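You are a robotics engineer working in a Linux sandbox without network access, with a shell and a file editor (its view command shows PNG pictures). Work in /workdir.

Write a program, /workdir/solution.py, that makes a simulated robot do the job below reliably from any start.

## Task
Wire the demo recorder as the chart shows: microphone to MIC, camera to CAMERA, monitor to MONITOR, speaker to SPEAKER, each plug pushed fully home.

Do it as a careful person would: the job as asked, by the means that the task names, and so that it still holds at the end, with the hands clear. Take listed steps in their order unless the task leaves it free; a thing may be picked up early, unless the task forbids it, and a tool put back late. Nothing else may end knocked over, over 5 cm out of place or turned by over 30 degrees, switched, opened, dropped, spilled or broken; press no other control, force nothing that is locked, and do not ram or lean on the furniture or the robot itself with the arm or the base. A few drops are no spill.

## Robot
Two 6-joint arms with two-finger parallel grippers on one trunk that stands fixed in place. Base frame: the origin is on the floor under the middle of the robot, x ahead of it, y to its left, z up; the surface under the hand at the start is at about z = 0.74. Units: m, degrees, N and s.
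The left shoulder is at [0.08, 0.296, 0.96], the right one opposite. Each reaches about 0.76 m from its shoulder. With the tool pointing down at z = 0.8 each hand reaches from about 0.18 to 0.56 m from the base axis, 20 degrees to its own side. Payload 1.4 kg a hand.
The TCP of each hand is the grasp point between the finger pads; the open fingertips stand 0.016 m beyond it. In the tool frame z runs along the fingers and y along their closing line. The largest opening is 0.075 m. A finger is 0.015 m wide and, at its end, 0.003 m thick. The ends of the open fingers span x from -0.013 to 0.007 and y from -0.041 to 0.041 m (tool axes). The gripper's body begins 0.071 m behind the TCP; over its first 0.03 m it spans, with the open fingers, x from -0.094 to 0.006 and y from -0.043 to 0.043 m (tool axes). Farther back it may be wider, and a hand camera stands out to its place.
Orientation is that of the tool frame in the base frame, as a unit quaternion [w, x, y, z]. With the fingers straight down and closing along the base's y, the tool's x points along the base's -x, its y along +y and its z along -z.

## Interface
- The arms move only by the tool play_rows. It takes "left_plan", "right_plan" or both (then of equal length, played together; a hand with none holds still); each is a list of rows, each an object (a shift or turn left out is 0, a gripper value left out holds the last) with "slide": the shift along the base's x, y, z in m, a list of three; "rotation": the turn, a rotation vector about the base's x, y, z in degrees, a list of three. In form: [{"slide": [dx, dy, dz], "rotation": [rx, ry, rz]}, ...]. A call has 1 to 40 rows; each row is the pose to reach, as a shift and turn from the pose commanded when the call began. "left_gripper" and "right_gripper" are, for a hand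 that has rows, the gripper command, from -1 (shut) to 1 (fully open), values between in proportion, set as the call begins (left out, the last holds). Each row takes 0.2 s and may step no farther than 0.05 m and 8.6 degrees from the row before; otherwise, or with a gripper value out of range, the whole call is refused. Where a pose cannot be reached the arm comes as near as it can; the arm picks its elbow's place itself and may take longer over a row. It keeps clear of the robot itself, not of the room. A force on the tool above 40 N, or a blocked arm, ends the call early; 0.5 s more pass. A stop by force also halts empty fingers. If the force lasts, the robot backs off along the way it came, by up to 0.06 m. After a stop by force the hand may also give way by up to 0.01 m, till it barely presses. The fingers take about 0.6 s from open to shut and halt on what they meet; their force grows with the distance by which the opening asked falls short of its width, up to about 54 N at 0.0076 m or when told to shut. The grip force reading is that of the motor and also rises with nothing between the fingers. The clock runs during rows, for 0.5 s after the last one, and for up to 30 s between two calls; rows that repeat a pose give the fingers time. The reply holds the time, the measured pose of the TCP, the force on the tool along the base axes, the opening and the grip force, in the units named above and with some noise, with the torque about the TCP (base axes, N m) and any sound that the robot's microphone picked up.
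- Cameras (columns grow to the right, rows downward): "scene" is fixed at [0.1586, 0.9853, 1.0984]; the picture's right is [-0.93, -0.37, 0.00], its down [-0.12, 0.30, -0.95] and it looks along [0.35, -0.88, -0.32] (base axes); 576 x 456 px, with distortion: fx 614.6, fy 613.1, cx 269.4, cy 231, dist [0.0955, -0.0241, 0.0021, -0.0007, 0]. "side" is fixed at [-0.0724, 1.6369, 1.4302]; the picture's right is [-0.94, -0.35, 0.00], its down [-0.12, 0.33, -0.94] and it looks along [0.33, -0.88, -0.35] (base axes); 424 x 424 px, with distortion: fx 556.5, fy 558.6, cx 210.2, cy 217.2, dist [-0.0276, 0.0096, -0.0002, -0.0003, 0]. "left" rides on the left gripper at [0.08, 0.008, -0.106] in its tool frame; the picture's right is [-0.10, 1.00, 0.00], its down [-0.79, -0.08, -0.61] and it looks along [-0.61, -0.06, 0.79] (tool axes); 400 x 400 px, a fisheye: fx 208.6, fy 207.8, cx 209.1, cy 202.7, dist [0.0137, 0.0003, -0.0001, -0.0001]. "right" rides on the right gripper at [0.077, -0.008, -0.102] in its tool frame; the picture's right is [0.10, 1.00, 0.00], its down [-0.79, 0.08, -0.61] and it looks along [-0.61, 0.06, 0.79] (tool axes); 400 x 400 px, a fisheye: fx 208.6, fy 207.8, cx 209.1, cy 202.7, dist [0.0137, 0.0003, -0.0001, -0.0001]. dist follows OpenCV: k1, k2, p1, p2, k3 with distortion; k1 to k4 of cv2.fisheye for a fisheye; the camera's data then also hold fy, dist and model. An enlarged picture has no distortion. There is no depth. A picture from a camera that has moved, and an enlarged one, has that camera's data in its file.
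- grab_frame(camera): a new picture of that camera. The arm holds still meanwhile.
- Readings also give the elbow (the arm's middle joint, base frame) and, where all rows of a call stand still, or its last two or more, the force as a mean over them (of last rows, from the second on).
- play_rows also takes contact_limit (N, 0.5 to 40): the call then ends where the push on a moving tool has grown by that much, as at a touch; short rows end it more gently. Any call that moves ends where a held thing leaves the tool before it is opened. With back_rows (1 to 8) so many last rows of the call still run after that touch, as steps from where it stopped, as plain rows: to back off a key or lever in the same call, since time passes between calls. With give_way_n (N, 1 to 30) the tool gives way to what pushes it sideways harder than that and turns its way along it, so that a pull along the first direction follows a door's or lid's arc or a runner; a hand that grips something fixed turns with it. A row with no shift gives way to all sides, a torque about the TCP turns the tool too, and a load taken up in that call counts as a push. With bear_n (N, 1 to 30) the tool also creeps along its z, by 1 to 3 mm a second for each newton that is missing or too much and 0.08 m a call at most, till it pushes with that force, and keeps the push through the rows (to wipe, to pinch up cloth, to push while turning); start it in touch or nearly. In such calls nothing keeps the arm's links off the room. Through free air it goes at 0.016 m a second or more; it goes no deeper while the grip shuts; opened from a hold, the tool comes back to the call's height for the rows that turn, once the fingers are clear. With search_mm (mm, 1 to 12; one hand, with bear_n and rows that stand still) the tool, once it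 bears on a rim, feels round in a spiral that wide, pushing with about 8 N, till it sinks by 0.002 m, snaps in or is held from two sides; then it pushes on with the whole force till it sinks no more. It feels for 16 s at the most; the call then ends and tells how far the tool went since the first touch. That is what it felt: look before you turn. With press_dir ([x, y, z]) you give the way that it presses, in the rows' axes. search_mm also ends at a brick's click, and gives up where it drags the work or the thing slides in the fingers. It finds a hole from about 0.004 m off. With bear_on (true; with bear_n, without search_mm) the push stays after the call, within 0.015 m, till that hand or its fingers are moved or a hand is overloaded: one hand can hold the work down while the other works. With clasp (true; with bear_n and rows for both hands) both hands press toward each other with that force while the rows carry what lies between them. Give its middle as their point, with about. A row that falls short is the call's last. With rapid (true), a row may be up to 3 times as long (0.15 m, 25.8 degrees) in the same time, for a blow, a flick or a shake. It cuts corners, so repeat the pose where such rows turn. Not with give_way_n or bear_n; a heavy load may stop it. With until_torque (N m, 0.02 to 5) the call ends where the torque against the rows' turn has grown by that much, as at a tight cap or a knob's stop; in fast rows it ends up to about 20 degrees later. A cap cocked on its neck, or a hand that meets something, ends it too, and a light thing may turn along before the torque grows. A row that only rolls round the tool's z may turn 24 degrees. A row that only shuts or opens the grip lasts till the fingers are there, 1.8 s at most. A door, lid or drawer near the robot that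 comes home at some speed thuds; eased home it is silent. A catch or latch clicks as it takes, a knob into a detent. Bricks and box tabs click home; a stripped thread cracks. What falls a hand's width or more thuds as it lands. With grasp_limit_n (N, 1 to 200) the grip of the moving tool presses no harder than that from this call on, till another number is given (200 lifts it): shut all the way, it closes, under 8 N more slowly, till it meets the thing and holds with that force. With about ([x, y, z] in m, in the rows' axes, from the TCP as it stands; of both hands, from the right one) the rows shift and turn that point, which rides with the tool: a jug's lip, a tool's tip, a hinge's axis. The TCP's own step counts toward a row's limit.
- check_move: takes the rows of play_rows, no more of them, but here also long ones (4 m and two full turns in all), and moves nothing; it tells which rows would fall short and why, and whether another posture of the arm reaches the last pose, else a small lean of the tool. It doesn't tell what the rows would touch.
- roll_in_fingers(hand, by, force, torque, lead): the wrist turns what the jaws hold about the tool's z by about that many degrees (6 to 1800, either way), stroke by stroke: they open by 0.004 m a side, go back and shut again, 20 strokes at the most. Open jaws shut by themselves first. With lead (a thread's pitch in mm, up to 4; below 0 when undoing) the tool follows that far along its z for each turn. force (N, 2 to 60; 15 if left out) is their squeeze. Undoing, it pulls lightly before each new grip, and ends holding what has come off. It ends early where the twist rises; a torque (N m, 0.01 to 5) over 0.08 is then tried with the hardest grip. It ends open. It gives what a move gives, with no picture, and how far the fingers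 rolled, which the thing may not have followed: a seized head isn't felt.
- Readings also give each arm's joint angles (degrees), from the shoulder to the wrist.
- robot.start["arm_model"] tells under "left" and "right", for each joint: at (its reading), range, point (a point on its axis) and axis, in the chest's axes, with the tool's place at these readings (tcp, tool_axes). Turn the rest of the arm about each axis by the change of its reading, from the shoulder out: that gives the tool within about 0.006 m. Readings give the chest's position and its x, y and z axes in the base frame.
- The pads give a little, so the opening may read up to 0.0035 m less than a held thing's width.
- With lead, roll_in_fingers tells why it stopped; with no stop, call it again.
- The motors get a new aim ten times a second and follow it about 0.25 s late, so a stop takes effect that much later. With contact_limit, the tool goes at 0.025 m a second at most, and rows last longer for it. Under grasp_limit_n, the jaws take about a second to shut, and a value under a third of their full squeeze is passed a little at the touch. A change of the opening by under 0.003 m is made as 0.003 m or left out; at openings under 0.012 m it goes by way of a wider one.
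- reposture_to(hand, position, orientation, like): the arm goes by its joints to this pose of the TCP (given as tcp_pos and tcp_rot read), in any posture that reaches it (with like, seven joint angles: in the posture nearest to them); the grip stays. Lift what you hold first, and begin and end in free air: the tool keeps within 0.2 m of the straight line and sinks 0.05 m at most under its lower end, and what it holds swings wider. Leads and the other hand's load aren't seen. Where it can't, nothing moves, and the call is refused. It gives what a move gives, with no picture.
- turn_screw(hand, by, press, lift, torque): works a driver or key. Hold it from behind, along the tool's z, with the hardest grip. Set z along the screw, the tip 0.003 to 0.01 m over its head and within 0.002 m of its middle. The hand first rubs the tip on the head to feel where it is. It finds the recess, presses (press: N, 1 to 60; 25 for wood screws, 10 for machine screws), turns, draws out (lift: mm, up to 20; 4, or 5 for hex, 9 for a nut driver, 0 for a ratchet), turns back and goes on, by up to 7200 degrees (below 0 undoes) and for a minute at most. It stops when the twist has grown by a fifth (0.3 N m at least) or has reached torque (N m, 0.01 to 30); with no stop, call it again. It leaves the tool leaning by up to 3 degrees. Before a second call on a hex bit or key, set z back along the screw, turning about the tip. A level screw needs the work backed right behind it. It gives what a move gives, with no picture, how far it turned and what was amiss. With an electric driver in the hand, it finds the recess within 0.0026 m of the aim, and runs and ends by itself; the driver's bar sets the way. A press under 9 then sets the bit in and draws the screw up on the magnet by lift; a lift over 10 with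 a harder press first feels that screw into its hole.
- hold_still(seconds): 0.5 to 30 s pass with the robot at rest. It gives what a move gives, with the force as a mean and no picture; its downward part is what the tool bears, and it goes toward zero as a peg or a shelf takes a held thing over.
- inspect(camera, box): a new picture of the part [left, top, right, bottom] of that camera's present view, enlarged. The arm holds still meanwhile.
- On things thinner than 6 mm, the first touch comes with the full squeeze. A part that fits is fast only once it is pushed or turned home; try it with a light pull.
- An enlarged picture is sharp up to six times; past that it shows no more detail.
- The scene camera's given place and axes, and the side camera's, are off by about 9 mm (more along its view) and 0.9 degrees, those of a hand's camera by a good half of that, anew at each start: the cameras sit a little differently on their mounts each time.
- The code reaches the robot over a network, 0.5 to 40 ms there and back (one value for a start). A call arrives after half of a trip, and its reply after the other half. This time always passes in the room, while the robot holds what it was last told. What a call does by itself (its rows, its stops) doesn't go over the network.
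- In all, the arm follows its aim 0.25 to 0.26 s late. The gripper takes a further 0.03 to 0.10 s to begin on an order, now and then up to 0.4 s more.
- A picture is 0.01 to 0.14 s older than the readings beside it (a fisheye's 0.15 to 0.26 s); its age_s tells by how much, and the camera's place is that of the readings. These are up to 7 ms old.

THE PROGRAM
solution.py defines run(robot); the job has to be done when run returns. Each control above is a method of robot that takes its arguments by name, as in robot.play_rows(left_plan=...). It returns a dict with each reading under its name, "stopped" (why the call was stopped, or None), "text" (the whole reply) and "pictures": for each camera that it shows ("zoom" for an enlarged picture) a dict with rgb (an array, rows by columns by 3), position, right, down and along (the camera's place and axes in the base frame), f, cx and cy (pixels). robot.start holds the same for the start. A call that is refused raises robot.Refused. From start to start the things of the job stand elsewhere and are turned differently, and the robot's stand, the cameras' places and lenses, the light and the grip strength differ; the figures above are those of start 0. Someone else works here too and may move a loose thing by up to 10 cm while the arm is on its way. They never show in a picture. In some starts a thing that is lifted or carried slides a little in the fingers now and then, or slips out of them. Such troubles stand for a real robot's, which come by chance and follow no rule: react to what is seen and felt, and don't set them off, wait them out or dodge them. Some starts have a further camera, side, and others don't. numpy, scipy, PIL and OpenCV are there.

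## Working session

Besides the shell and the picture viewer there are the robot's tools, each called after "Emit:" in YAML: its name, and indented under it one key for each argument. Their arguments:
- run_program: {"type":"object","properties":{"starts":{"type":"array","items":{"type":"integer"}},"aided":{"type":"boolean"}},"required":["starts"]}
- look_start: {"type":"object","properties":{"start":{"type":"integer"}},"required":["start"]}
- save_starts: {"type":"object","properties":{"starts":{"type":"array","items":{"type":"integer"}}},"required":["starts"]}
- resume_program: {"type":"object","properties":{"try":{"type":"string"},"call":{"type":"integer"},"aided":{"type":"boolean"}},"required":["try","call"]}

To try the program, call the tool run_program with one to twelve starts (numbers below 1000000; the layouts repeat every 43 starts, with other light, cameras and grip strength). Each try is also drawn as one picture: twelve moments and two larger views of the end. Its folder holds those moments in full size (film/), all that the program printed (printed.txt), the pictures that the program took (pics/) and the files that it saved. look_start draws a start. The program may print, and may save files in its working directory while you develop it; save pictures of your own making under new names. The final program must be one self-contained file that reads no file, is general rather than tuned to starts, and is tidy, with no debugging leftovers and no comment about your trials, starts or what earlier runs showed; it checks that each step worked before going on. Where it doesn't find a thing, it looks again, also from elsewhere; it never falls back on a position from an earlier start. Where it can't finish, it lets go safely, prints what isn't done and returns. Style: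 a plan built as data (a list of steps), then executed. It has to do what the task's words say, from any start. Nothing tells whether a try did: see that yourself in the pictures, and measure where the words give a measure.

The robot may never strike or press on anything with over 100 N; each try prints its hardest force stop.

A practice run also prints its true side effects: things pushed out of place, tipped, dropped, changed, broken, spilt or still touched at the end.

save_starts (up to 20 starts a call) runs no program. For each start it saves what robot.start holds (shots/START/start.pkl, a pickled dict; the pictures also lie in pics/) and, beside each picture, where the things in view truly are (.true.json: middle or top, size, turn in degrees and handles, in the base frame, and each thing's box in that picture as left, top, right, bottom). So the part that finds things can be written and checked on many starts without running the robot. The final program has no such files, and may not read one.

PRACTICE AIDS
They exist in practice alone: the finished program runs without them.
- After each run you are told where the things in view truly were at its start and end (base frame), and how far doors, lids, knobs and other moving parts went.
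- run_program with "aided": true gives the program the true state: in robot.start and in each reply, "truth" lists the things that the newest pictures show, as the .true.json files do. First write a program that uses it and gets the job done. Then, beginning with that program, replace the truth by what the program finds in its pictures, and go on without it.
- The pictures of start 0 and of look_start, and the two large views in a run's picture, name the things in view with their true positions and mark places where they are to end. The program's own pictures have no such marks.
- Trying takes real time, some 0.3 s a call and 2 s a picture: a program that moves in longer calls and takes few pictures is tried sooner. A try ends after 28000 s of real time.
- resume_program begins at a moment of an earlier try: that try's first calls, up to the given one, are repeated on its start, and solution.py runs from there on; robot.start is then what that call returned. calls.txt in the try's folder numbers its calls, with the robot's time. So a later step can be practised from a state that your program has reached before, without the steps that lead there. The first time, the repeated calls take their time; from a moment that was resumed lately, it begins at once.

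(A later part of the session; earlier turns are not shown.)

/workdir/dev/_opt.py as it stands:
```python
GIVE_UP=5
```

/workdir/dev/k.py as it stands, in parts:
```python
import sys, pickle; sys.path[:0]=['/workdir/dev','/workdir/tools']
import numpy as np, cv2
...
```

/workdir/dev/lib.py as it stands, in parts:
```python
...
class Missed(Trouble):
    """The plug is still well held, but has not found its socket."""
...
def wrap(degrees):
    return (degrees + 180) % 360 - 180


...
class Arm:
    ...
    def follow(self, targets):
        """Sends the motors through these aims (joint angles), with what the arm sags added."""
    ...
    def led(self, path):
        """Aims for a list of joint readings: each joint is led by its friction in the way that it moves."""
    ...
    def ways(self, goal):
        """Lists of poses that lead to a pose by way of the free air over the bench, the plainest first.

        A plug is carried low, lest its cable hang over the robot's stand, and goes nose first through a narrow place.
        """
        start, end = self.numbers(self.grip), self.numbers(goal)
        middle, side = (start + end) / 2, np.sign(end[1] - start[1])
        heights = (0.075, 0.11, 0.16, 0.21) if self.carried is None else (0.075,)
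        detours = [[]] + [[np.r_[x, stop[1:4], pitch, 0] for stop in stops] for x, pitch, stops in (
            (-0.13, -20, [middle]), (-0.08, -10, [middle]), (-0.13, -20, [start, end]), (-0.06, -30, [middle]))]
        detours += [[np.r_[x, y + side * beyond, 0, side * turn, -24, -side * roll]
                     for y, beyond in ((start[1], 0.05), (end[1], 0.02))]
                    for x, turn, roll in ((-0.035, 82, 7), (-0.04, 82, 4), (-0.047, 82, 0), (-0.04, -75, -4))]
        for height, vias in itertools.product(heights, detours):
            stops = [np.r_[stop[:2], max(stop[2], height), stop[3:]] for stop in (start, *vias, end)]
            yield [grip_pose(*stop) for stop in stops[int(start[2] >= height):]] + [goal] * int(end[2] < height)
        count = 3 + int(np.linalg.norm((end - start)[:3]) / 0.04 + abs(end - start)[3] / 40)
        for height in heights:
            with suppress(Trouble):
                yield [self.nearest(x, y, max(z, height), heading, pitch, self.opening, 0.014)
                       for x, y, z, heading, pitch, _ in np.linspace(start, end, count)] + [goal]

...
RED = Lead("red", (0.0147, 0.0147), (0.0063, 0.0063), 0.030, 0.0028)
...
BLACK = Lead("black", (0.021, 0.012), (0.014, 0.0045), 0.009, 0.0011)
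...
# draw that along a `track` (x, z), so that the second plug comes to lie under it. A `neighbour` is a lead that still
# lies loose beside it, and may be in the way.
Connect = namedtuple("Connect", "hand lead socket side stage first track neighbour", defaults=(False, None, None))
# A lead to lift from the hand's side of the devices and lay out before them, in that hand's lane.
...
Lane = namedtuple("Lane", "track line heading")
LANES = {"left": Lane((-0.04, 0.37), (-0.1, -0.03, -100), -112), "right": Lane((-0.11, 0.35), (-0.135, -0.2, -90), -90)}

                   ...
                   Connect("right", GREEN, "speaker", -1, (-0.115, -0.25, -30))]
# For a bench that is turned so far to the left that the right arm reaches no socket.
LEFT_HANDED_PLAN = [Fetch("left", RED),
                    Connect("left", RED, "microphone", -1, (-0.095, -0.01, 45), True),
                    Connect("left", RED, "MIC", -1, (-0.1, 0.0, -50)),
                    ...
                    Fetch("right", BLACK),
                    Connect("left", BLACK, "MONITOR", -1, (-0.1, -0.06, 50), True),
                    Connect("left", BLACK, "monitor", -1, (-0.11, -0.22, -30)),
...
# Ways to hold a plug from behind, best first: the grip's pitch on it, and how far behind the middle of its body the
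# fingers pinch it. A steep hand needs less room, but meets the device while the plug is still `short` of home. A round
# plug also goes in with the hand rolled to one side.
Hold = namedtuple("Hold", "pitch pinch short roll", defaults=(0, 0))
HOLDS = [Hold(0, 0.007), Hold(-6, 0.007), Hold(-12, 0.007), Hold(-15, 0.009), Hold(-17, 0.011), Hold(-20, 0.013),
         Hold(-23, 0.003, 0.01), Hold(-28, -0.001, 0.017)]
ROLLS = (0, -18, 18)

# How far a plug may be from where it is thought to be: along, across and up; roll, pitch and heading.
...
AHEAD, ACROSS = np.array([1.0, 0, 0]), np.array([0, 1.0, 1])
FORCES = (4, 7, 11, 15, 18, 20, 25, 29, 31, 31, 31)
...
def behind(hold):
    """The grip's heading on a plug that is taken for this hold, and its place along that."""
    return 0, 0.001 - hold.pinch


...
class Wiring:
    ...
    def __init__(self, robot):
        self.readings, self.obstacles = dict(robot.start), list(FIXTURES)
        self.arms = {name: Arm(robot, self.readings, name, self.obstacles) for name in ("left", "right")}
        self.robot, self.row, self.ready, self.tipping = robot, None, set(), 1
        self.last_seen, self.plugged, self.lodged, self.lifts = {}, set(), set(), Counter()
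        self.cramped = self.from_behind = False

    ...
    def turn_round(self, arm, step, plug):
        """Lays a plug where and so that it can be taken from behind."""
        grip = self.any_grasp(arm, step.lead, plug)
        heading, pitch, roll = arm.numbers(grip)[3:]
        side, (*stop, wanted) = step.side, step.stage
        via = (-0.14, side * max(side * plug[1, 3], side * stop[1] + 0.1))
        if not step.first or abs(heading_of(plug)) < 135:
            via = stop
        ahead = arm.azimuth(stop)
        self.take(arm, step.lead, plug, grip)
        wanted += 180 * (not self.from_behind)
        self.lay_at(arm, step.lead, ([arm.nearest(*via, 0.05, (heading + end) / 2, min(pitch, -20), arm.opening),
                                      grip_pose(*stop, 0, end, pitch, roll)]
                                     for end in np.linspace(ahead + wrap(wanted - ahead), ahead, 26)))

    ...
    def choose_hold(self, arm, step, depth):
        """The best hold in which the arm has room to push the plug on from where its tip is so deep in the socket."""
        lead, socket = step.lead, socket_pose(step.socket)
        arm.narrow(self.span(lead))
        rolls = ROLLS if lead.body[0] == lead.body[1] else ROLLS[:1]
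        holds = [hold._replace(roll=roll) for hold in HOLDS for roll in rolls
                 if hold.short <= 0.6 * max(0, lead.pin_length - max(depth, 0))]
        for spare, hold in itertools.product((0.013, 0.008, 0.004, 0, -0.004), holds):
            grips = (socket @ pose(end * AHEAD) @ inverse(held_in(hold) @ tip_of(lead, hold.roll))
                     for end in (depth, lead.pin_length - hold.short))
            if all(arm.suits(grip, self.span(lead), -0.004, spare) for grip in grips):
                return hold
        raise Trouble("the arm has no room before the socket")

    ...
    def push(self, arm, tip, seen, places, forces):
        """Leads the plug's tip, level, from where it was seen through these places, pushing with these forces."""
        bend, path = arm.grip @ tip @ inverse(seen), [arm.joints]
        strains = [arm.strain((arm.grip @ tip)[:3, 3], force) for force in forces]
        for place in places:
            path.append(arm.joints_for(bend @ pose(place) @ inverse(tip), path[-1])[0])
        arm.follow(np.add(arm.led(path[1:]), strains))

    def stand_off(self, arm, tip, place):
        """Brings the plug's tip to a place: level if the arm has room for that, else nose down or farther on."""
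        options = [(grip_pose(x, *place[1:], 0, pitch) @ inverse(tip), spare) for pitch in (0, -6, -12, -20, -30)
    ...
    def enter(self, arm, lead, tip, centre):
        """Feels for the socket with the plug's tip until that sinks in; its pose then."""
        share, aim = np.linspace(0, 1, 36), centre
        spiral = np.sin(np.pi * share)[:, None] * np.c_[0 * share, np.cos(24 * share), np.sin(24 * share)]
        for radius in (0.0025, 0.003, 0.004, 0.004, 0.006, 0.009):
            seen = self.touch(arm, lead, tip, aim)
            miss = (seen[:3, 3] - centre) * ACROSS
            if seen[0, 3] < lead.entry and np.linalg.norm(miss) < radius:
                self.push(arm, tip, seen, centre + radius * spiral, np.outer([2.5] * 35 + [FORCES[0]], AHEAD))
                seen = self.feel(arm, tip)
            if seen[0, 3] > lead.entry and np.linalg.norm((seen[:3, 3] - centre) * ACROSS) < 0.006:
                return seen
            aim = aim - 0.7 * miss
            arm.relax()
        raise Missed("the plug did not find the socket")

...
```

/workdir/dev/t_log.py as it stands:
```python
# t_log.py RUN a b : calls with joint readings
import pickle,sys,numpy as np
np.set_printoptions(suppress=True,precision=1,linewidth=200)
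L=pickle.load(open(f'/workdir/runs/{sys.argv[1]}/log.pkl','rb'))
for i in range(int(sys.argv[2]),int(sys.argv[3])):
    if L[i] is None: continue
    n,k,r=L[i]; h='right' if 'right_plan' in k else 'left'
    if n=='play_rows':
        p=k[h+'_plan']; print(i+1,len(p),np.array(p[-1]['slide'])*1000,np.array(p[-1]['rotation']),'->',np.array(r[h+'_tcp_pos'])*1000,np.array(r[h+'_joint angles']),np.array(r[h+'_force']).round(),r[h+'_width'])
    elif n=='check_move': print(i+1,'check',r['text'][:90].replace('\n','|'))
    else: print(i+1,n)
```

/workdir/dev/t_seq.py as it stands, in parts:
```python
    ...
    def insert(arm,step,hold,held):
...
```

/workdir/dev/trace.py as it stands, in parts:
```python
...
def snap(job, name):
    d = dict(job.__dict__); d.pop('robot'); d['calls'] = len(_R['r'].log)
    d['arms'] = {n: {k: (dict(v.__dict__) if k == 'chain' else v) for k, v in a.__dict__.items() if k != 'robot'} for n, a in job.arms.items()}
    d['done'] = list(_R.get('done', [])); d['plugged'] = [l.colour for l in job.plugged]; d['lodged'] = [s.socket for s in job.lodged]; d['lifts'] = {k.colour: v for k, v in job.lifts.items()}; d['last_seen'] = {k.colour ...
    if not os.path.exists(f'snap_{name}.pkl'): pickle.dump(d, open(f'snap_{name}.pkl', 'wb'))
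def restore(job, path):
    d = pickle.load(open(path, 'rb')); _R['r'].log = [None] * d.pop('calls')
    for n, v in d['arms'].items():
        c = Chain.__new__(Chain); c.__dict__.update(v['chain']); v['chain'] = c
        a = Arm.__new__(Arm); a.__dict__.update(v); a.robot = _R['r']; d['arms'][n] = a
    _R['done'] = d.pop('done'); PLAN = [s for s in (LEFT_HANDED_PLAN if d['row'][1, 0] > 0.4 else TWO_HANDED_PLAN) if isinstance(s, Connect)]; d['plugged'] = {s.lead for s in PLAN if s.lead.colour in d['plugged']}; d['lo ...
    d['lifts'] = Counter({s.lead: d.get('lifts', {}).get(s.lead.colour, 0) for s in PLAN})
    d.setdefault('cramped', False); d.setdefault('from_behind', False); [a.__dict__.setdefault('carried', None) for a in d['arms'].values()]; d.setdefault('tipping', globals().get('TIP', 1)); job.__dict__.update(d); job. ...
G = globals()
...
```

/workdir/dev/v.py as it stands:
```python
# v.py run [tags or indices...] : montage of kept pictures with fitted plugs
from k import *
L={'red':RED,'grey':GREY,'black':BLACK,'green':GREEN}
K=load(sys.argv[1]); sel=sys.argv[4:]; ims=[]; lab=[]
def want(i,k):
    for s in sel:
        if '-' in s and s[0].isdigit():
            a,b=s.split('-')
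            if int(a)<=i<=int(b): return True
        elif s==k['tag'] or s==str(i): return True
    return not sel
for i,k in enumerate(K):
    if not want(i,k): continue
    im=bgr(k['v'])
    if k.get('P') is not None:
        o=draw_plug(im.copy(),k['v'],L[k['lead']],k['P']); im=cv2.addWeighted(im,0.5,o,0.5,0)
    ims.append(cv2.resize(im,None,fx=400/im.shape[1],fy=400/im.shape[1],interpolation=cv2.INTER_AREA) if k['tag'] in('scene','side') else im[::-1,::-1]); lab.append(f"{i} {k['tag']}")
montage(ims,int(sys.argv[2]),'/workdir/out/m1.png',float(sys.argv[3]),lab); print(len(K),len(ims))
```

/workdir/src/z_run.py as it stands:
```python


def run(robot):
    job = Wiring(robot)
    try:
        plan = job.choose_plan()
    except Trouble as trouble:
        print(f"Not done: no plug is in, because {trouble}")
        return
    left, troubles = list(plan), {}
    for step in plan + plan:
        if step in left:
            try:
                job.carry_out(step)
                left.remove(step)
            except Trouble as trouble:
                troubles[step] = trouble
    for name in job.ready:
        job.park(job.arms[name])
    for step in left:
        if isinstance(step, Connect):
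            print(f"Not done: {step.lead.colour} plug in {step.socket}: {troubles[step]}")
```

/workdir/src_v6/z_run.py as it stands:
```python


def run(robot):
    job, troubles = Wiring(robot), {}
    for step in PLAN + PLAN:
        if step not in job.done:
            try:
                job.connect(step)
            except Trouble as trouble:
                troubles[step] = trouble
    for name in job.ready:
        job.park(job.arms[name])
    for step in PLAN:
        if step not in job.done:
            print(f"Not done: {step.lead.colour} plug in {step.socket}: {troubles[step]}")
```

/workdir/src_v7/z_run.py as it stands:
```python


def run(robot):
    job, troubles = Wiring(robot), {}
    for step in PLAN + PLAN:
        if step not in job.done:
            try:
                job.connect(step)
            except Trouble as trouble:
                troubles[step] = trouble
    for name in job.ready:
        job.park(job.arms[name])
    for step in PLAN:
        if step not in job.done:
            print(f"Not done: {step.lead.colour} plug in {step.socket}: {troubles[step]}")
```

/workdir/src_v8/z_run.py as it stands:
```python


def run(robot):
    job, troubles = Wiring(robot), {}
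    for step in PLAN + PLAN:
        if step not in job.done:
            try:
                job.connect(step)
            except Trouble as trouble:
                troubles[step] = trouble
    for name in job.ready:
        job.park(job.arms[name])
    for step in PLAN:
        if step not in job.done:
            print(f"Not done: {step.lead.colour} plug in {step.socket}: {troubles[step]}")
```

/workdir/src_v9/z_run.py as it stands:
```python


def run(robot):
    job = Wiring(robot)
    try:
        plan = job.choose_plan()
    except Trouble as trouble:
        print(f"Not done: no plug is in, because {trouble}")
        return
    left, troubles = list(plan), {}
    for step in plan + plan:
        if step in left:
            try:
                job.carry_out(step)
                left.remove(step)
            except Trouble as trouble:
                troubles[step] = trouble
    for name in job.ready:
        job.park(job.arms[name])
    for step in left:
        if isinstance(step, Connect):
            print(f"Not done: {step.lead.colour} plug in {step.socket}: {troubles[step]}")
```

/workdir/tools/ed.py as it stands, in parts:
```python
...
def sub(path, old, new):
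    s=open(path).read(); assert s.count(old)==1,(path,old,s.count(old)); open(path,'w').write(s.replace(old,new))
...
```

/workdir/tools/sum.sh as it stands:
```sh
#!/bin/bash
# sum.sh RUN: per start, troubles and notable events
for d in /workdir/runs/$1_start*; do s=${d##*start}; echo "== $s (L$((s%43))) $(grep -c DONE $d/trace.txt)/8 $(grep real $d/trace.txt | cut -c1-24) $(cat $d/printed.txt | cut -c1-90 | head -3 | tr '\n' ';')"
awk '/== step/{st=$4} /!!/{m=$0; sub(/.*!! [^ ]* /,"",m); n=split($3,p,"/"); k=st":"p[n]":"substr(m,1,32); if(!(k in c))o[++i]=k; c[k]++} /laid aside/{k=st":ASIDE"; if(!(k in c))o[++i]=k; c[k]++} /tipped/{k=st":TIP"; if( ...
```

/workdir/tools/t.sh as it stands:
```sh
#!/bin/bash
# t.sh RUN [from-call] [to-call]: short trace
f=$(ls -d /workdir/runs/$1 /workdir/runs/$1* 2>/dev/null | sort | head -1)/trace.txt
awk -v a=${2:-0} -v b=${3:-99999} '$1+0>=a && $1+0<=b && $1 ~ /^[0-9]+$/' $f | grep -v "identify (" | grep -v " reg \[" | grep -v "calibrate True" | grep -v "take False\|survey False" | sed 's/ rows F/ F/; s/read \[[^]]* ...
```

```bash
cd /workdir; python3 dev/v.py 045_start10 3 1.0 33 35 47; W=170 tools/t.sh 045_start15 225 | grep -v "fit#\|spot#" | awk '!/press_home \(|enter \(|look_down|play_rows. stopped|push  stopped/ || ++n%4==0' | head -60
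```

```text
94 3
 238 took at (-65.0 26.4 5.0 | -73.6 18.0 0.0) w 13.9
 240 hold (7.6 0.2 5.2 | -0.2 -18.4 0.1)
 249 touch (0.3 84.3 49.6 | -0.4 0.6 0.8) F 4 f [-6. -5. 1.] w 13.9 from [-2.7 -0.4 0.7]
 250 hold (7.3 0.2 5.3 | -0.2 -18.3 0.2)
 262 touch (4.4 84.4 41.3 | 0.3 -0.2 -0.1) F 4 f [-6. -0. -1.] w 13.9 from [-0.9 1.3 0.1]
 270 press_home (17.2 84.1 41.0 | -0.3 0.2 0.4) F 4 f [-8. -6. 2.] w 13.9
 278 press_home (27.7 84.0 41.0 | -0.9 0.0 0.2) F 15 f [-17. -13. 1.] w 13.9
 286 press_home (27.8 84.2 40.7 | -0.8 0.1 0.2) F 25 f [-17. -10. 8.] w 13.9
 289 [play_rows] stopped in row 8 (left hand): the force on the tool passed its limit at 40 N (the readings are from after the stop); 
 291 !! carry_out/connect/insert/press_home/push  stopped in row 8 (left hand): the force on the tool passed its limit at 40 N (the readings are from after the stop); 
 294 press_home (28.0 83.8 41.0 | -0.9 0.3 0.3) 
 301 in socket (-17.0 84.4 40.0 | -0.2 -1.4 -0.1)
 304 in socket (-17.1 84.3 40.0 | -0.2 -1.4 -0.2)
 307 use Hold(pitch=0, pinch=0.007, short=0, roll=18) room 20.7
 317 push_again (28.1 84.5 39.3 | 0.1 0.2 0.4) 
 322 [play_rows] heard: snap
 325 press_home (30.3 84.5 38.9 | 0.1 0.7 -0.3) F 15 f [-12. -14. -4.] w 13.9
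 336 in socket (-14.9 84.2 40.1 | 0.0 -1.0 -0.1)
 336 DONE MIC
 336 == step fetch_grey
 342 plug (-122.6 391.3 5.5 | -173.2 -0.1 -0.3)
 352 took at (-122.6 391.3 3.5 | 6.8 32.0 -0.0) w 20.0
 369 laid out (-76.2 13.4 64.9 | -112.1 24.1 0.0)
 374 plug (-73.5 12.1 5.3 | 74.9 4.4 0.9)
 374 FETCHED fetch_grey
 374 == step camera
 377 plug (-73.8 12.0 5.4 | 74.6 4.2 0.9)
 381 use Hold(pitch=-15, pinch=0.009, short=0, roll=0) room 8.9
 387 took at (-75.9 4.4 5.2 | 60.6 15.0 0.0) w 20.2
 389 hold (7.3 -0.1 2.9 | 0.3 -15.4 -0.1)
 406 touch (2.7 166.0 49.0 | 0.0 -0.3 0.0) F 4 f [-5. -7. 2.] w 20.0 from [-4.2 -0.6 -0.2]
 407 hold (4.3 0.0 4.1 | 0.1 -14.7 -0.2)
 420 touch (0.8 165.4 40.0 | -0.2 0.7 -0.3) F 4 f [-5. -5. 0.] w 20.0 from [-5.3 0.8 -1.1]
 421 [play_rows] left hand out of reach, approached as far as the arm can: row 8 (row 8: the arm would meet the robot's body; short by 0.005 m and 1.0 degrees)
 421 !! carry_out/connect/insert/enter/push the left arm fell short
 421 recover w 20.0
 445 [play_rows] heard: thud, thud, thud
 447 laid out (-83.3 9.8 67.1 | 69.2 22.9 1.0)
 462 plug (-120.6 -442.9 5.3 | -170.0 0.5 0.8)
 465 use Hold(pitch=-20, pinch=0.013, short=0, roll=0) room 14.7
 482 took at (-109.8 -441.0 12.9 | -4.0 -17.0 -20.0) w 20.4
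 489 laid (-87.2 -10.9 76.6 | -84.0 -18.7 -20.4)
 502 plug (-41.4 -273.0 5.5 | -83.1 -0.5 -0.4)
 505 use Hold(pitch=-20, pinch=0.013, short=0, roll=0) room 15.3
 511 took at (-42.1 -267.0 7.2 | -76.1 -17.0 0.0) w 20.2
 516 laid (-93.5 -9.6 69.8 | 26.8 -18.3 0.3)
 527 !! carry_out/connect/find_plug/survey/look_down no view of that place
 535 !! carry_out/connect/find_plug no loose grey plug was found
 535 recover w 75.0
 554 !! carry_out/connect/find_plug/survey/look_down no view of that place
 562 !! carry_out/connect/find_plug no loose grey plug was found
 562 recover w 75.0
 583 !! carry_out/connect/find_plug no loose grey plug was found
 583 recover w 75.0
 592 LAG survey/look_down/travel/drive [-0.1 -1.4 2.3 -2.7 -0.9 -0.1] [ 2.2 -0.7 0.1]
 602 !! carry_out/connect/find_plug no loose grey plug was found
 602 recover w 75.0
 606 GIVING UP
 606 real 1232 s cpu 81 s
```

View /workdir/out/m1.png

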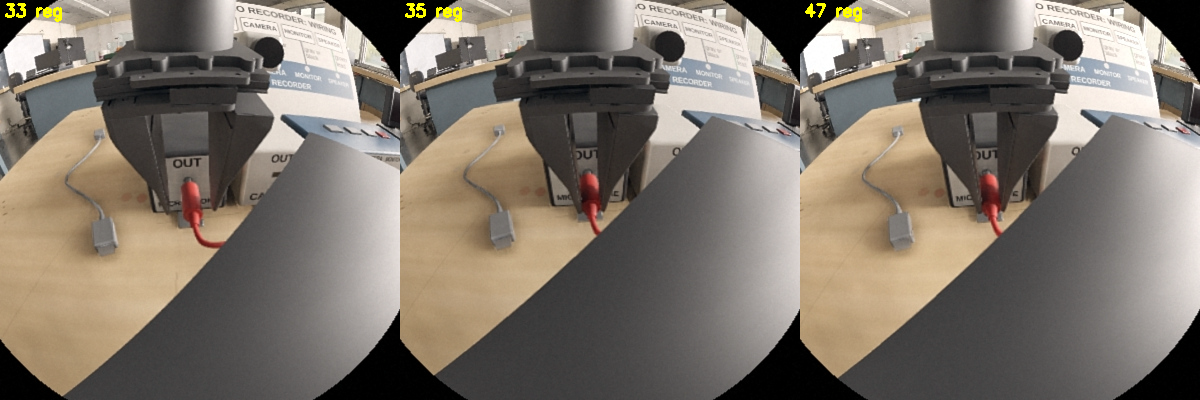

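```bash
cd /workdir; W=170 tools/t.sh 045_start39 600 760 | grep -v "fit#\|spot#" | head -28; cd dev; OMP_NUM_THREADS=1 python3 t_log.py 045_start15 419 448 | grep -v "check\|inspect\|grab" | cut -c1-170; cd ..;  W=170 tools/t.sh 045_start39 0 600 | grep "use\|DONE\|in socket\|hold\|laid\|plug" | cut -c1-90
```

```text
 601 laid (-99.2 -58.1 63.2 | -130.1 23.8 -0.7)
 602 LAG survey/look_down/travel/drive [-1.9 0.7 -1.1 1.3 -2.3 -1.8] [ 5.6 -0.8 -0.6]
 605 plug (-96.4 -58.2 5.2 | 64.1 -0.7 -2.2)
 606 use Hold(pitch=0, pinch=0.007, short=0, roll=0) room 62.2
 612 took at (-96.4 -58.2 4.4 | -115.9 24.0 0.0) w 20.1
 616 laid (-100.5 -58.1 64.4 | -130.9 23.7 -1.2)
 617 LAG survey/look_down/travel/drive [-1.9 0.5 -0.4 0.5 -2.2 -1.8] [ 3.1 -1. -0.5]
 620 plug (-97.1 -56.5 5.2 | 65.4 -0.7 -2.1)
 621 use Hold(pitch=0, pinch=0.007, short=0, roll=0) room 62.4
 627 took at (-97.1 -56.5 4.4 | -114.6 24.0 0.0) w 20.1
 631 laid (-100.6 -61.0 64.5 | -130.5 23.7 -0.7)
 635 plug (-98.1 -60.4 5.3 | 62.8 -0.6 -2.1)
 636 use Hold(pitch=0, pinch=0.007, short=0, roll=0) room 62.2
 642 took at (-98.1 -60.4 4.4 | -117.2 24.0 0.0) w 19.9
 646 laid (-100.7 -61.3 66.5 | -130.7 23.8 -0.4)
 650 plug (-96.9 -59.5 5.3 | 63.4 -0.6 -2.4)
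 651 use Hold(pitch=0, pinch=0.007, short=0, roll=0) room 62.2
 657 took at (-96.9 -59.5 4.4 | -116.6 24.0 0.0) w 20.1
 661 laid (-98.4 -61.1 67.0 | -130.8 23.7 -0.7)
 662 LAG survey/look_down/travel/drive [-1.9 0.6 -0.7 1.3 -2.5 -1.9] [ 2.6 -0.3 -1.8]
 665 plug (-96.6 -56.3 5.2 | 66.0 -0.3 -2.6)
 666 use Hold(pitch=0, pinch=0.007, short=0, roll=0) room 62.2
 672 took at (-96.6 -56.3 4.4 | -114.0 24.0 0.0) w 20.1
 676 laid (-98.6 -60.2 64.3 | -131.0 24.1 -0.6)
 677 LAG survey/look_down/travel/drive [-1.8 0.8 -1. 1.4 -2.4 -1.7] [ 3.7 -1.1 -0.6]
 680 plug (-98.9 -59.5 10.7 | 61.3 0.9 99.0)
 681 use Hold(pitch=0, pinch=0.007, short=0, roll=0) room 62.5
 687 took at (-98.9 -59.5 4.4 | -118.7 24.0 0.0) w 20.1
421 38 [-12.9  -4.5  -4.6] [0.3 1.9 0.4] -> [224.  433.  786.7] [-37.3   2.5   0.  151.3  11.7  94.1   7.2] [-1. -1.  1.] 0.02
423 3 [-12.  -12.6  -0.6] [-3.1  2.7 -0.6] -> [223.9 432.1 786.7] [-37.3   2.5   0.  151.3  11.8  94.    7.3] [ 1.  0. -1.] 0.02
426 8 [ 2.8  0.8 89. ] [-0.2 -1.1 -0.2] -> [222.4 431.2 869.9] [-37.4 -12.2   0.  140.5  37.9  93.8   7.4] [ 1. -1. -3.] 0.02
440 40 [ 57.5 -48.4 232.4] [-18.5 -23.2  66.8] -> [ 283.6  384.2 1106.3] [-32.1 -21.2   0.   96.   82.1  88.7  82.7] [-2.  0. -4.] 0.0202
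441 40 [ 120.  -212.8 -178.3] [  2.9  26.3 -22.9] -> [401.5 172.5 926.9] [ 18.3  24.7   0.   85.5  77.2  99.3 110. ] [ 5. -2.  0.] 0.0202
442 18 [-104.   115.3 -138.5] [-0.7  0.2 23.1] -> [298.5 288.5 790.6] [ -0.7  12.6   0.  137.4  37.2  98.9 112.7] [ 4. -0. -2.] 0.0202
444 7 [ -5.4   0.2 -39.9] [0.1 1.8 0.1] -> [299.4 289.4 757.2] [ -0.9  19.6   0.  139.2  28.4  99.  112.7] [-0. -0.  2.] 0.0202
445 4 [0. 0. 0.] [0. 0. 0.] -> [299.1 289.4 756.8] [ -0.8  19.6   0.  139.4  28.2  99.  113. ] [ 0. -0.  2.] 0.0451
447 7 [11.2  1.1 70.7] [ 0.1 -2.   0.3] -> [298.4 289.9 817.1] [ -0.9   8.    0.  135.   44.3  99.  113.1] [ 0. -1. -2.] 0.0451
 53 plug (-81.8 244.5 7.2 | 172.0 0.5 0.3)
 91 laid out (-86.3 8.1 64.0 | 68.6 24.1 0.3)
 97 plug (-91.5 19.7 7.3 | 59.7 3.3 -0.2)
 100 plug (-91.3 19.4 7.3 | 59.6 3.0 0.7)
 103 use Hold(pitch=-20, pinch=0.013, short=0, roll=-18) room 15.6
 111 fit#21 see_hold (-87.0 55.1 59.4 | 0.1 22.9 -0.2) q 0.88 rel (-2.0 -0.1 0.8 | -0.0 1.
 111 hold (9.2 -0.1 6.9 | -0.0 -18.7 -0.1)
 132 fit#24 see_hold (-87.5 55.1 60.4 | 0.1 23.3 -0.3) q 0.88 rel (-0.0 0.0 0.7 | -0.0 0.4
 132 hold (8.2 -0.0 7.3 | -0.0 -18.4 -0.3)
 174 in socket (-15.6 254.8 40.1 | 0.1 -0.9 -0.1)
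 174 DONE microphone
 179 plug (-64.1 41.0 7.3 | -79.9 2.1 0.2)
 181 use Hold(pitch=-15, pinch=0.009, short=0, roll=18) room 15.8
 194 fit#39 see_hold (-88.9 56.4 58.5 | -0.3 19.7 -0.1) q 0.81 rel (-2.4 -0.1 1.0 | -0.6 -
 194 hold (5.3 -0.1 5.2 | -0.7 -18.6 0.1)
 207 fit#40 see_hold (-88.4 56.3 57.8 | -0.3 19.4 -0.2) q 0.81 rel (-0.1 -0.0 -0.5 | -0.0 
 207 hold (6.0 -0.1 5.0 | -0.7 -18.9 0.1)
 262 in socket (-18.5 84.5 40.1 | -0.3 -1.2 -0.0)
 267 in socket (-18.7 84.5 40.1 | -0.2 -1.0 -0.0)
 270 use Hold(pitch=-6, pinch=0.007, short=0, roll=18) room 17.4
 307 in socket (-15.2 84.3 40.2 | -0.1 -0.9 -0.0)
 307 DONE MIC
 314 plug (-103.9 422.2 5.4 | -166.2 0.5 -0.8)
 337 laid out (-68.5 10.3 65.9 | -111.4 23.8 -0.2)
 342 plug (-69.7 8.7 5.7 | 71.4 2.2 -0.1)
 345 plug (-70.1 8.4 5.7 | 71.5 0.9 -1.3)
 351 use Hold(pitch=-20, pinch=0.013, short=0, roll=0) room 14.7
 364 fit#78 see_hold (-83.8 52.8 57.3 | -0.4 19.8 -1.5) q 0.90 rel (0.9 -0.0 0.9 | -0.0 -0
 364 hold (12.3 -0.0 6.7 | -0.0 -20.9 0.4)
 383 fit#79 see_hold (-84.7 52.9 59.0 | -0.5 20.4 -1.3) q 0.90 rel (0.1 0.1 1.3 | -0.1 0.6
 383 hold (10.5 0.1 7.5 | -0.1 -20.3 0.6)
 420 in socket (-15.8 166.3 40.2 | 0.3 -1.9 0.8)
 420 DONE camera
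 424 plug (-148.1 -58.4 6.1 | -80.9 -0.6 0.6)
 426 use Hold(pitch=0, pinch=0.007, short=0, roll=0) room 23.8
 440 fit#93 see_hold (-89.3 0.9 57.6 | -0.6 25.7 0.7) q 0.86 rel (3.5 0.1 0.0 | -0.7 -1.9 
 440 hold (10.5 0.1 -0.4 | -0.7 -1.9 -0.0)
 454 fit#94 see_hold (-89.8 0.8 58.3 | -1.0 25.7 0.4) q 0.89 rel (0.1 -0.1 0.3 | -0.4 0.0 
 454 hold (9.8 0.0 -0.1 | -1.0 -1.9 -0.1)
 484 in socket (-15.3 28.1 39.9 | 0.2 1.2 0.2)
 484 DONE CAMERA
 512 plug (-129.6 -432.1 5.3 | -174.1 -0.6 0.9)
 535 laid out (-133.7 -157.3 77.2 | -84.2 24.2 13.7)
 540 plug (-139.6 -155.8 4.7 | 102.8 0.3 -0.0)
 545 plug (-140.0 -155.5 5.3 | 103.1 1.2 -4.8)
 546 use Hold(pitch=0, pinch=0.007, short=0, roll=0) room 62.9
 556 laid (-99.8 -60.8 66.4 | -131.1 23.7 -2.3)
 560 plug (-95.9 -61.1 5.3 | 66.8 -0.7 -2.3)
 561 use Hold(pitch=0, pinch=0.007, short=0, roll=0) room 62.5
 571 laid (-101.1 -60.7 67.5 | -130.8 23.6 -0.8)
 575 plug (-97.5 -58.6 5.2 | 62.6 -0.8 0.6)
 576 use Hold(pitch=0, pinch=0.007, short=0, roll=0) room 62.4
 586 laid (-97.6 -61.7 66.8 | -129.9 23.8 0.1)
 590 plug (-96.8 -57.9 5.3 | 65.9 -0.6 -2.7)
 591 use Hold(pitch=0, pinch=0.007, short=0, roll=0) room 62.4
```

```bash
cd /workdir; cat > /tmp/e.py <<'EOF'
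import sys; sys.path.insert(0,'/workdir/tools')
from ed import *
sub(J,'''# lies loose beside it, and may be in the way.
Connect = namedtuple("Connect", "hand lead socket side stage first track neighbour", defaults=(False, None, None))''',
'''# lies loose beside it, and may be in the way. A round plug may go in with the hand at any of the `rolls`.
Connect = namedtuple("Connect", "hand lead socket side stage first track neighbour rolls",
                     defaults=(False, None, None, (0, -18, 18)))''')
sub(J,'''ROLLS = (0, -18, 18)
''','')
sub(J,'''# fingers pinch it. A steep hand needs less room, but meets the device while the plug is still `short` of home. A round
# plug also goes in with the hand rolled to one side.
''','''# fingers pinch it. A steep hand needs less room, but meets the device while the plug is still `short` of home.
''')
sub(J,'''        rolls = ROLLS if lead.body[0] == lead.body[1] else ROLLS[:1]''','''        rolls = step.rolls if lead.body[0] == lead.body[1] else (0,)''')
sub(J,'''# For a bench that is turned so far to the left that the right arm reaches no socket.''','''# For a bench that is turned so far to the left that the right arm reaches no socket. A corner of the robot's stand then
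# lies close before the microphone, and only a rolled hand sees past it.''')
sub(J,'''Connect("left", RED, "microphone", -1, (-0.095, -0.01, 45), True),''','''Connect("left", RED, "microphone", -1, (-0.095, -0.01, 45), True, rolls=(-18, -23)),''')
sub(J,'''Connect("left", BLACK, "MONITOR", -1, (-0.1, -0.06, 50), True),''','''Connect("left", BLACK, "MONITOR", -1, (-0.1, -0.07, 25), True),''')
sub(J,'''(-0.1, -0.03, -100), -112)''','''(-0.098, -0.03, -89), -112)''')
sub(J,'''itertools.product((0.013, 0.008, 0.004, 0, -0.004), holds)''','''itertools.product((0.013, 0.011, 0.009, 0.006, 0.003, -0.004), holds)''')
sub(J,'''        arm.follow(np.add(arm.led(path[1:]), strains))''','''        try:
            arm.follow(np.add(arm.led(path[1:]), strains))
        except Trouble as stop:
            raise Missed(stop) from None''')
sub(J,'''                self.push(arm, tip, seen, centre + radius * spiral, np.outer([2.5] * 35 + [FORCES[0]], AHEAD))
''','''                with suppress(Missed):
                    self.push(arm, tip, seen, centre + radius * spiral, np.outer([2.5] * 35 + [FORCES[0]], AHEAD))
''')
sub(J,'''            with suppress(Trouble):
                self.push(arm, tip, seen, places, forces)''','''            with suppress(Missed):
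                self.push(arm, tip, seen, places, forces)''')
sub(J,'''        """Lays a plug where and so that it can be taken from behind."""''','''        """Lays a plug where and so that it can be taken from behind; each time further round, as it springs back."""''')
sub(J,'''        wanted += 180 * (not self.from_behind)
''','''        wanted = ahead + wrap(wanted - ahead) * 0.8 ** self.turns[step] + 180 * (not self.from_behind)
        self.turns[step] += 1
''')
sub(J,'''        self.last_seen, self.plugged, self.lodged, self.lifts = {}, set(), set(), Counter()
''','''        self.last_seen, self.plugged, self.lodged, self.lifts, self.turns = {}, set(), set(), Counter(), Counter()
''')
sub(T,'''d['done'] = list(''','''d['turns'] = Counter(); d['done'] = list(''')
sub(T,'''d.setdefault('cramped', False);''','''d.setdefault('cramped', False); d.setdefault('turns', Counter());''')
EOF
python3 /tmp/e.py; tools/build.sh src/z_run.py; cd dev; OMP_NUM_THREADS=1 python3 t_seq.py 0,2 | cut -c1-600; cd ..;  W=170 tools/t.sh 045_start39 820 | grep -v "fit#\|spot#\|press_home (\|LAG" | cut -c1-120 | tail -32
```

```text
10/0 microphone:-23; camera:-20
15/0 microphone:-23; camera:-20
39/0 microphone:-23; camera:-20
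10/1 microphone:-23; camera:-20
15/1 microphone:-23; camera:-20
39/1 microphone:-23; camera:-20
 927 plug (-96.9 -57.3 5.4 | 66.3 -0.9 -2.1)
 928 use Hold(pitch=0, pinch=0.007, short=0, roll=0) room 63.1
 934 took at (-96.9 -57.3 4.4 | -113.7 24.0 0.0) w 20.1
 938 laid (-98.5 -60.4 65.6 | -130.5 23.9 -0.6)
 942 plug (-97.6 -59.4 5.3 | 63.8 -0.7 -2.2)
 943 use Hold(pitch=0, pinch=0.007, short=0, roll=0) room 63.1
 949 took at (-97.6 -59.4 4.4 | -116.2 24.0 0.0) w 20.1
 953 laid (-99.4 -58.7 67.1 | -130.9 23.8 -0.9)
 957 plug (-97.1 -57.3 5.3 | 66.0 -1.0 -2.1)
 958 use Hold(pitch=0, pinch=0.007, short=0, roll=0) room 63.0
 964 took at (-97.1 -57.3 4.4 | -114.0 24.0 0.0) w 19.9
 968 laid (-99.8 -58.8 65.4 | -130.6 24.1 -0.8)
 972 plug (-97.7 -58.3 5.4 | 65.3 -1.0 -1.9)
 973 use Hold(pitch=0, pinch=0.007, short=0, roll=0) room 62.9
 979 took at (-97.7 -58.3 4.4 | -114.7 24.0 0.0) w 19.9
 983 laid (-99.8 -59.6 66.4 | -130.4 23.9 -0.6)
 987 plug (-97.5 -60.0 5.2 | 64.2 -1.0 -2.1)
 988 use Hold(pitch=0, pinch=0.007, short=0, roll=0) room 62.9
 994 took at (-97.5 -60.0 4.4 | -115.8 24.0 0.0) w 20.1
 998 laid (-99.0 -59.1 65.6 | -130.5 23.8 -0.6)
1002 plug (-96.7 -58.5 5.4 | 65.8 -1.2 -2.1)
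1003 use Hold(pitch=0, pinch=0.007, short=0, roll=0) room 62.9
1009 took at (-96.7 -58.5 4.4 | -114.2 24.0 0.0) w 19.9
1013 laid (-98.8 -61.2 65.0 | -130.6 23.5 -0.4)
1017 plug (-97.4 -58.4 5.3 | 64.9 -0.7 -2.7)
1018 use Hold(pitch=0, pinch=0.007, short=0, roll=0) room 62.9
1024 took at (-97.4 -58.4 4.4 | -115.1 24.0 0.0) w 19.9
1028 laid (-98.7 -60.1 64.2 | -130.4 23.8 -0.5)
1028 !! carry_out it did not get there
1028 == step monitor
1028 !! carry_out the lead's other plug is not in
1031 real 1599 s cpu 87 s
```

```bash
cd /workdir; tools/build.sh src/z_run.py dev/_opt.py dev/trace.py
```

```text
(no output)
```

Emit:
run_program:
  starts: [53,58,82]

```text
start 53: the program ran to its end; ended at 1153 s after 1060 calls; force stops 3, the hardest at 40 N; side effects: none; picture: runs/046_start53/film.png
truly, at the start (base frame, m): red microphone lead middle [0.179, 0.596, 0.744]; red microphone plug middle [0.102, 0.471, 0.747], turned 138.0 degrees; red microphone plug middle [0.294, 0.686, 0.747], turned -42.0 degrees; grey video lead middle [0.153, 0.69, 0.743]; grey video plug middle [0.115, 0.559, 0.746], turned 153.0 degrees; grey video plug middle [0.236, 0.797, 0.746], turned -27.0 degrees; black video lead middle [0.734, 0.09, 0.743]; black video plug middle [0.628, 0.004, 0.746], turned 140.0 degrees; black video plug middle [0.8, 0.208, 0.746], turned -40.0 degrees; green speaker lead middle [0.703, 0.133, 0.743]; green speaker plug middle [0.603, 0.037, 0.746], turned 145.0 degrees; green speaker plug middle [0.76, 0.259, 0.746], turned -35.0 degrees
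truly, at the end (base frame, m): red microphone lead middle [0.202, 0.43, 0.78]; red microphone plug middle [0.179, 0.519, 0.78], turned -46.0 degrees; red microphone plug middle [0.3, 0.398, 0.78], turned -45.0 degrees; grey video lead middle [0.232, 0.35, 0.763]; grey video plug middle [0.235, 0.449, 0.78], turned -46.0 degrees; grey video plug middle [0.332, 0.351, 0.781], turned -46.0 degrees; black video lead middle [0.368, 0.213, 0.768]; black video plug middle [0.372, 0.311, 0.78], turned -44.0 degrees; black video plug middle [0.47, 0.214, 0.78], turned -45.0 degrees; green speaker lead middle [0.426, 0.166, 0.769]; green speaker plug middle [0.414, 0.273, 0.78], turned -44.0 degrees; green speaker plug middle [0.538, 0.149, 0.78], turned -46.0 degrees

start 58: the program ran to its end; ended at 8 s after 54 calls; force stops 0; side effects: none; picture: runs/046_start58/film.png
truly, at the start (base frame, m): red microphone lead middle [0.147, 0.609, 0.744]; red microphone plug middle [0.068, 0.486, 0.747], turned 137.0 degrees; red microphone plug middle [0.263, 0.698, 0.747], turned -43.0 degrees; grey video lead middle [0.064, 0.653, 0.743]; grey video plug middle [0.001, 0.533, 0.746], turned 142.0 degrees; grey video plug middle [0.167, 0.742, 0.746], turned -38.0 degrees; black video lead middle [0.69, 0.042, 0.744]; black video plug middle [0.593, -0.054, 0.746], turned 145.0 degrees; black video plug middle [0.745, 0.166, 0.746], turned -34.0 degrees; green speaker lead middle [0.739, 0.164, 0.743]; green speaker plug middle [0.661, 0.05, 0.746], turned 156.0 degrees; green speaker plug middle [0.771, 0.299, 0.746], turned -24.0 degrees
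truly, at the end (base frame, m): red microphone lead middle [0.147, 0.609, 0.744]; red microphone plug middle [0.068, 0.486, 0.747], turned 137.0 degrees; red microphone plug middle [0.263, 0.698, 0.747], turned -43.0 degrees; grey video lead middle [0.064, 0.653, 0.743]; grey video plug middle [0.001, 0.533, 0.746], turned 142.0 degrees; grey video plug middle [0.167, 0.742, 0.746], turned -38.0 degrees; black video lead middle [0.69, 0.042, 0.744]; black video plug middle [0.593, -0.054, 0.746], turned 145.0 degrees; black video plug middle [0.745, 0.166, 0.746], turned -34.0 degrees; green speaker lead middle [0.739, 0.164, 0.743]; green speaker plug middle [0.661, 0.05, 0.746], turned 156.0 degrees; green speaker plug middle [0.771, 0.299, 0.746], turned -24.0 degrees
Not done: no plug is in, because the devices were not found

start 82: the program ran to its end; ended at 988 s after 799 calls; force stops 4, the hardest at 40 N; side effects: none; picture: runs/046_start82/film.png
truly, at the start (base frame, m): red microphone lead middle [0.244, 0.53, 0.767]; red microphone plug middle [0.125, 0.451, 0.747], turned 127.0 degrees; red microphone plug middle [0.355, 0.625, 0.747], turned -53.0 degrees; grey video lead middle [0.04, 0.695, 0.743]; grey video plug middle [0.131, 0.796, 0.746], turned -31.0 degrees; black video lead middle [0.681, 0.03, 0.743]; black video plug middle [0.577, -0.058, 0.746], turned 141.0 degrees; black video plug middle [0.745, 0.15, 0.746], turned -39.0 degrees; green speaker lead middle [0.651, 0.115, 0.743]; green speaker plug middle [0.523, 0.061, 0.746], turned 124.0 degrees; green speaker plug middle [0.75, 0.211, 0.746], turned -56.0 degrees; wiring chart middle [0.631, 0.502, 0.873], turned -47.0 degrees
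truly, at the end (base frame, m): red microphone lead middle [0.187, 0.408, 0.763]; red microphone plug middle [0.179, 0.518, 0.78], turned 137.0 degrees; red microphone plug middle [0.3, 0.398, 0.78], turned 135.0 degrees; grey video lead middle [0.232, 0.35, 0.763]; grey video plug middle [0.235, 0.449, 0.78], turned -46.0 degrees; grey video plug middle [0.333, 0.351, 0.781], turned -45.0 degrees; black video lead middle [0.368, 0.214, 0.766]; black video plug middle [0.372, 0.311, 0.78], turned -44.0 degrees; black video plug middle [0.469, 0.214, 0.781], turned -46.0 degrees; green speaker lead middle [0.427, 0.166, 0.768]; green speaker plug middle [0.414, 0.273, 0.78], turned -44.0 degrees; green speaker plug middle [0.538, 0.149, 0.781], turned -46.0 degrees; wiring chart middle [0.631, 0.502, 0.873], turned -47.0 degrees
```

```bash
cd /workdir; cp -r src src_v10; tools/sum.sh 046; cut -c1-170 runs/046_start58/trace.txt | head -30; ls runs/046_start58/pics | head -40 | tr '\n' ' '; python3 - <<'EOF'
import cv2,glob,numpy as np
f=sorted(glob.glob('/workdir/runs/046_start58/pics/*.png'))
print(len(f))
sel=[x for x in f if '000_' in x][:4]+f[4:10]
ims=[cv2.resize(cv2.imread(x),(360,330)) for x in sel[:9]]
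for i,x in zip(ims,sel): cv2.putText(i,x.split('/')[-1],(4,16),0,0.55,(0,255,255),2)
while len(ims)%3: ims.append(ims[0]*0)
cv2.imwrite('/workdir/out/m1.png',np.vstack([np.hstack(ims[i:i+3]) for i in range(0,len(ims),3)]))
EOF
```

```text
== 53 (L10) 8/8 1060 real 1432 s cpu 99  
:travel:no way leads there x6; microphone:push:the left arm was stopped: stoppe x4; MIC:push:the left arm was stopped: stoppe x4; MONITOR:turn; SPEAKER:turn; 
== 58 (L15) 0/8   54 real 46 s cpu 8 s Not done: no plug is in, because the devices were not found;
:go:the way is not free x18; :find_devices:the devices were not found x2; 
== 82 (L39) 8/8  799 real 1216 s cpu 58  
MIC:push:the left arm was stopped: stoppe x4; SPEAKER:turn; 
   0   rows []
   0 !! calibrate/find_devices/go the way is not free
   3   rows []
   3 !! calibrate/find_devices/go the way is not free
   6   rows []
   6 !! calibrate/find_devices/go the way is not free
   9   rows []
   9 !! calibrate/find_devices/go the way is not free
  12   rows []
  12 !! calibrate/find_devices/go the way is not free
  15   rows []
  15 !! calibrate/find_devices/go the way is not free
  18   rows []
  18 !! calibrate/find_devices/go the way is not free
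  21   rows []
  21 !! calibrate/find_devices/go the way is not free
  24   rows []
  24 !! calibrate/find_devices/go the way is not free
  27 !! calibrate/find_devices the devices were not found
  27   rows []
  27 !! find_devices/go the way is not free
  30   rows []
  30 !! find_devices/go the way is not free
  33   rows []
  33 !! find_devices/go the way is not free
  36   rows []
  36 !! find_devices/go the way is not free
  39   rows []
  39 !! find_devices/go the way is not free
  42   rows []
000_left.json 000_left.png 000_right.json 000_right.png 000_scene.json 000_scene.png 000_side.json 000_side.png 001_scene.json 001_scene.png 002_left.json 002_left.png 003_right.json 003_right.png 004_scene.json 004_scene.png 005_left.json 005_left.png 006_right.json 006_right.png 007_scene.json 007_scene.png 008_left.json 008_left.png 009_right.json 009_right.png 010_scene.json 010_scene.png 011_left.json 011_left.png 012_right.json 012_right.png 013_scene.json 013_scene.png 014_left.json 014_left.png 015_right.json 015_right.png 016_scene.json 016_scene.png 58
```

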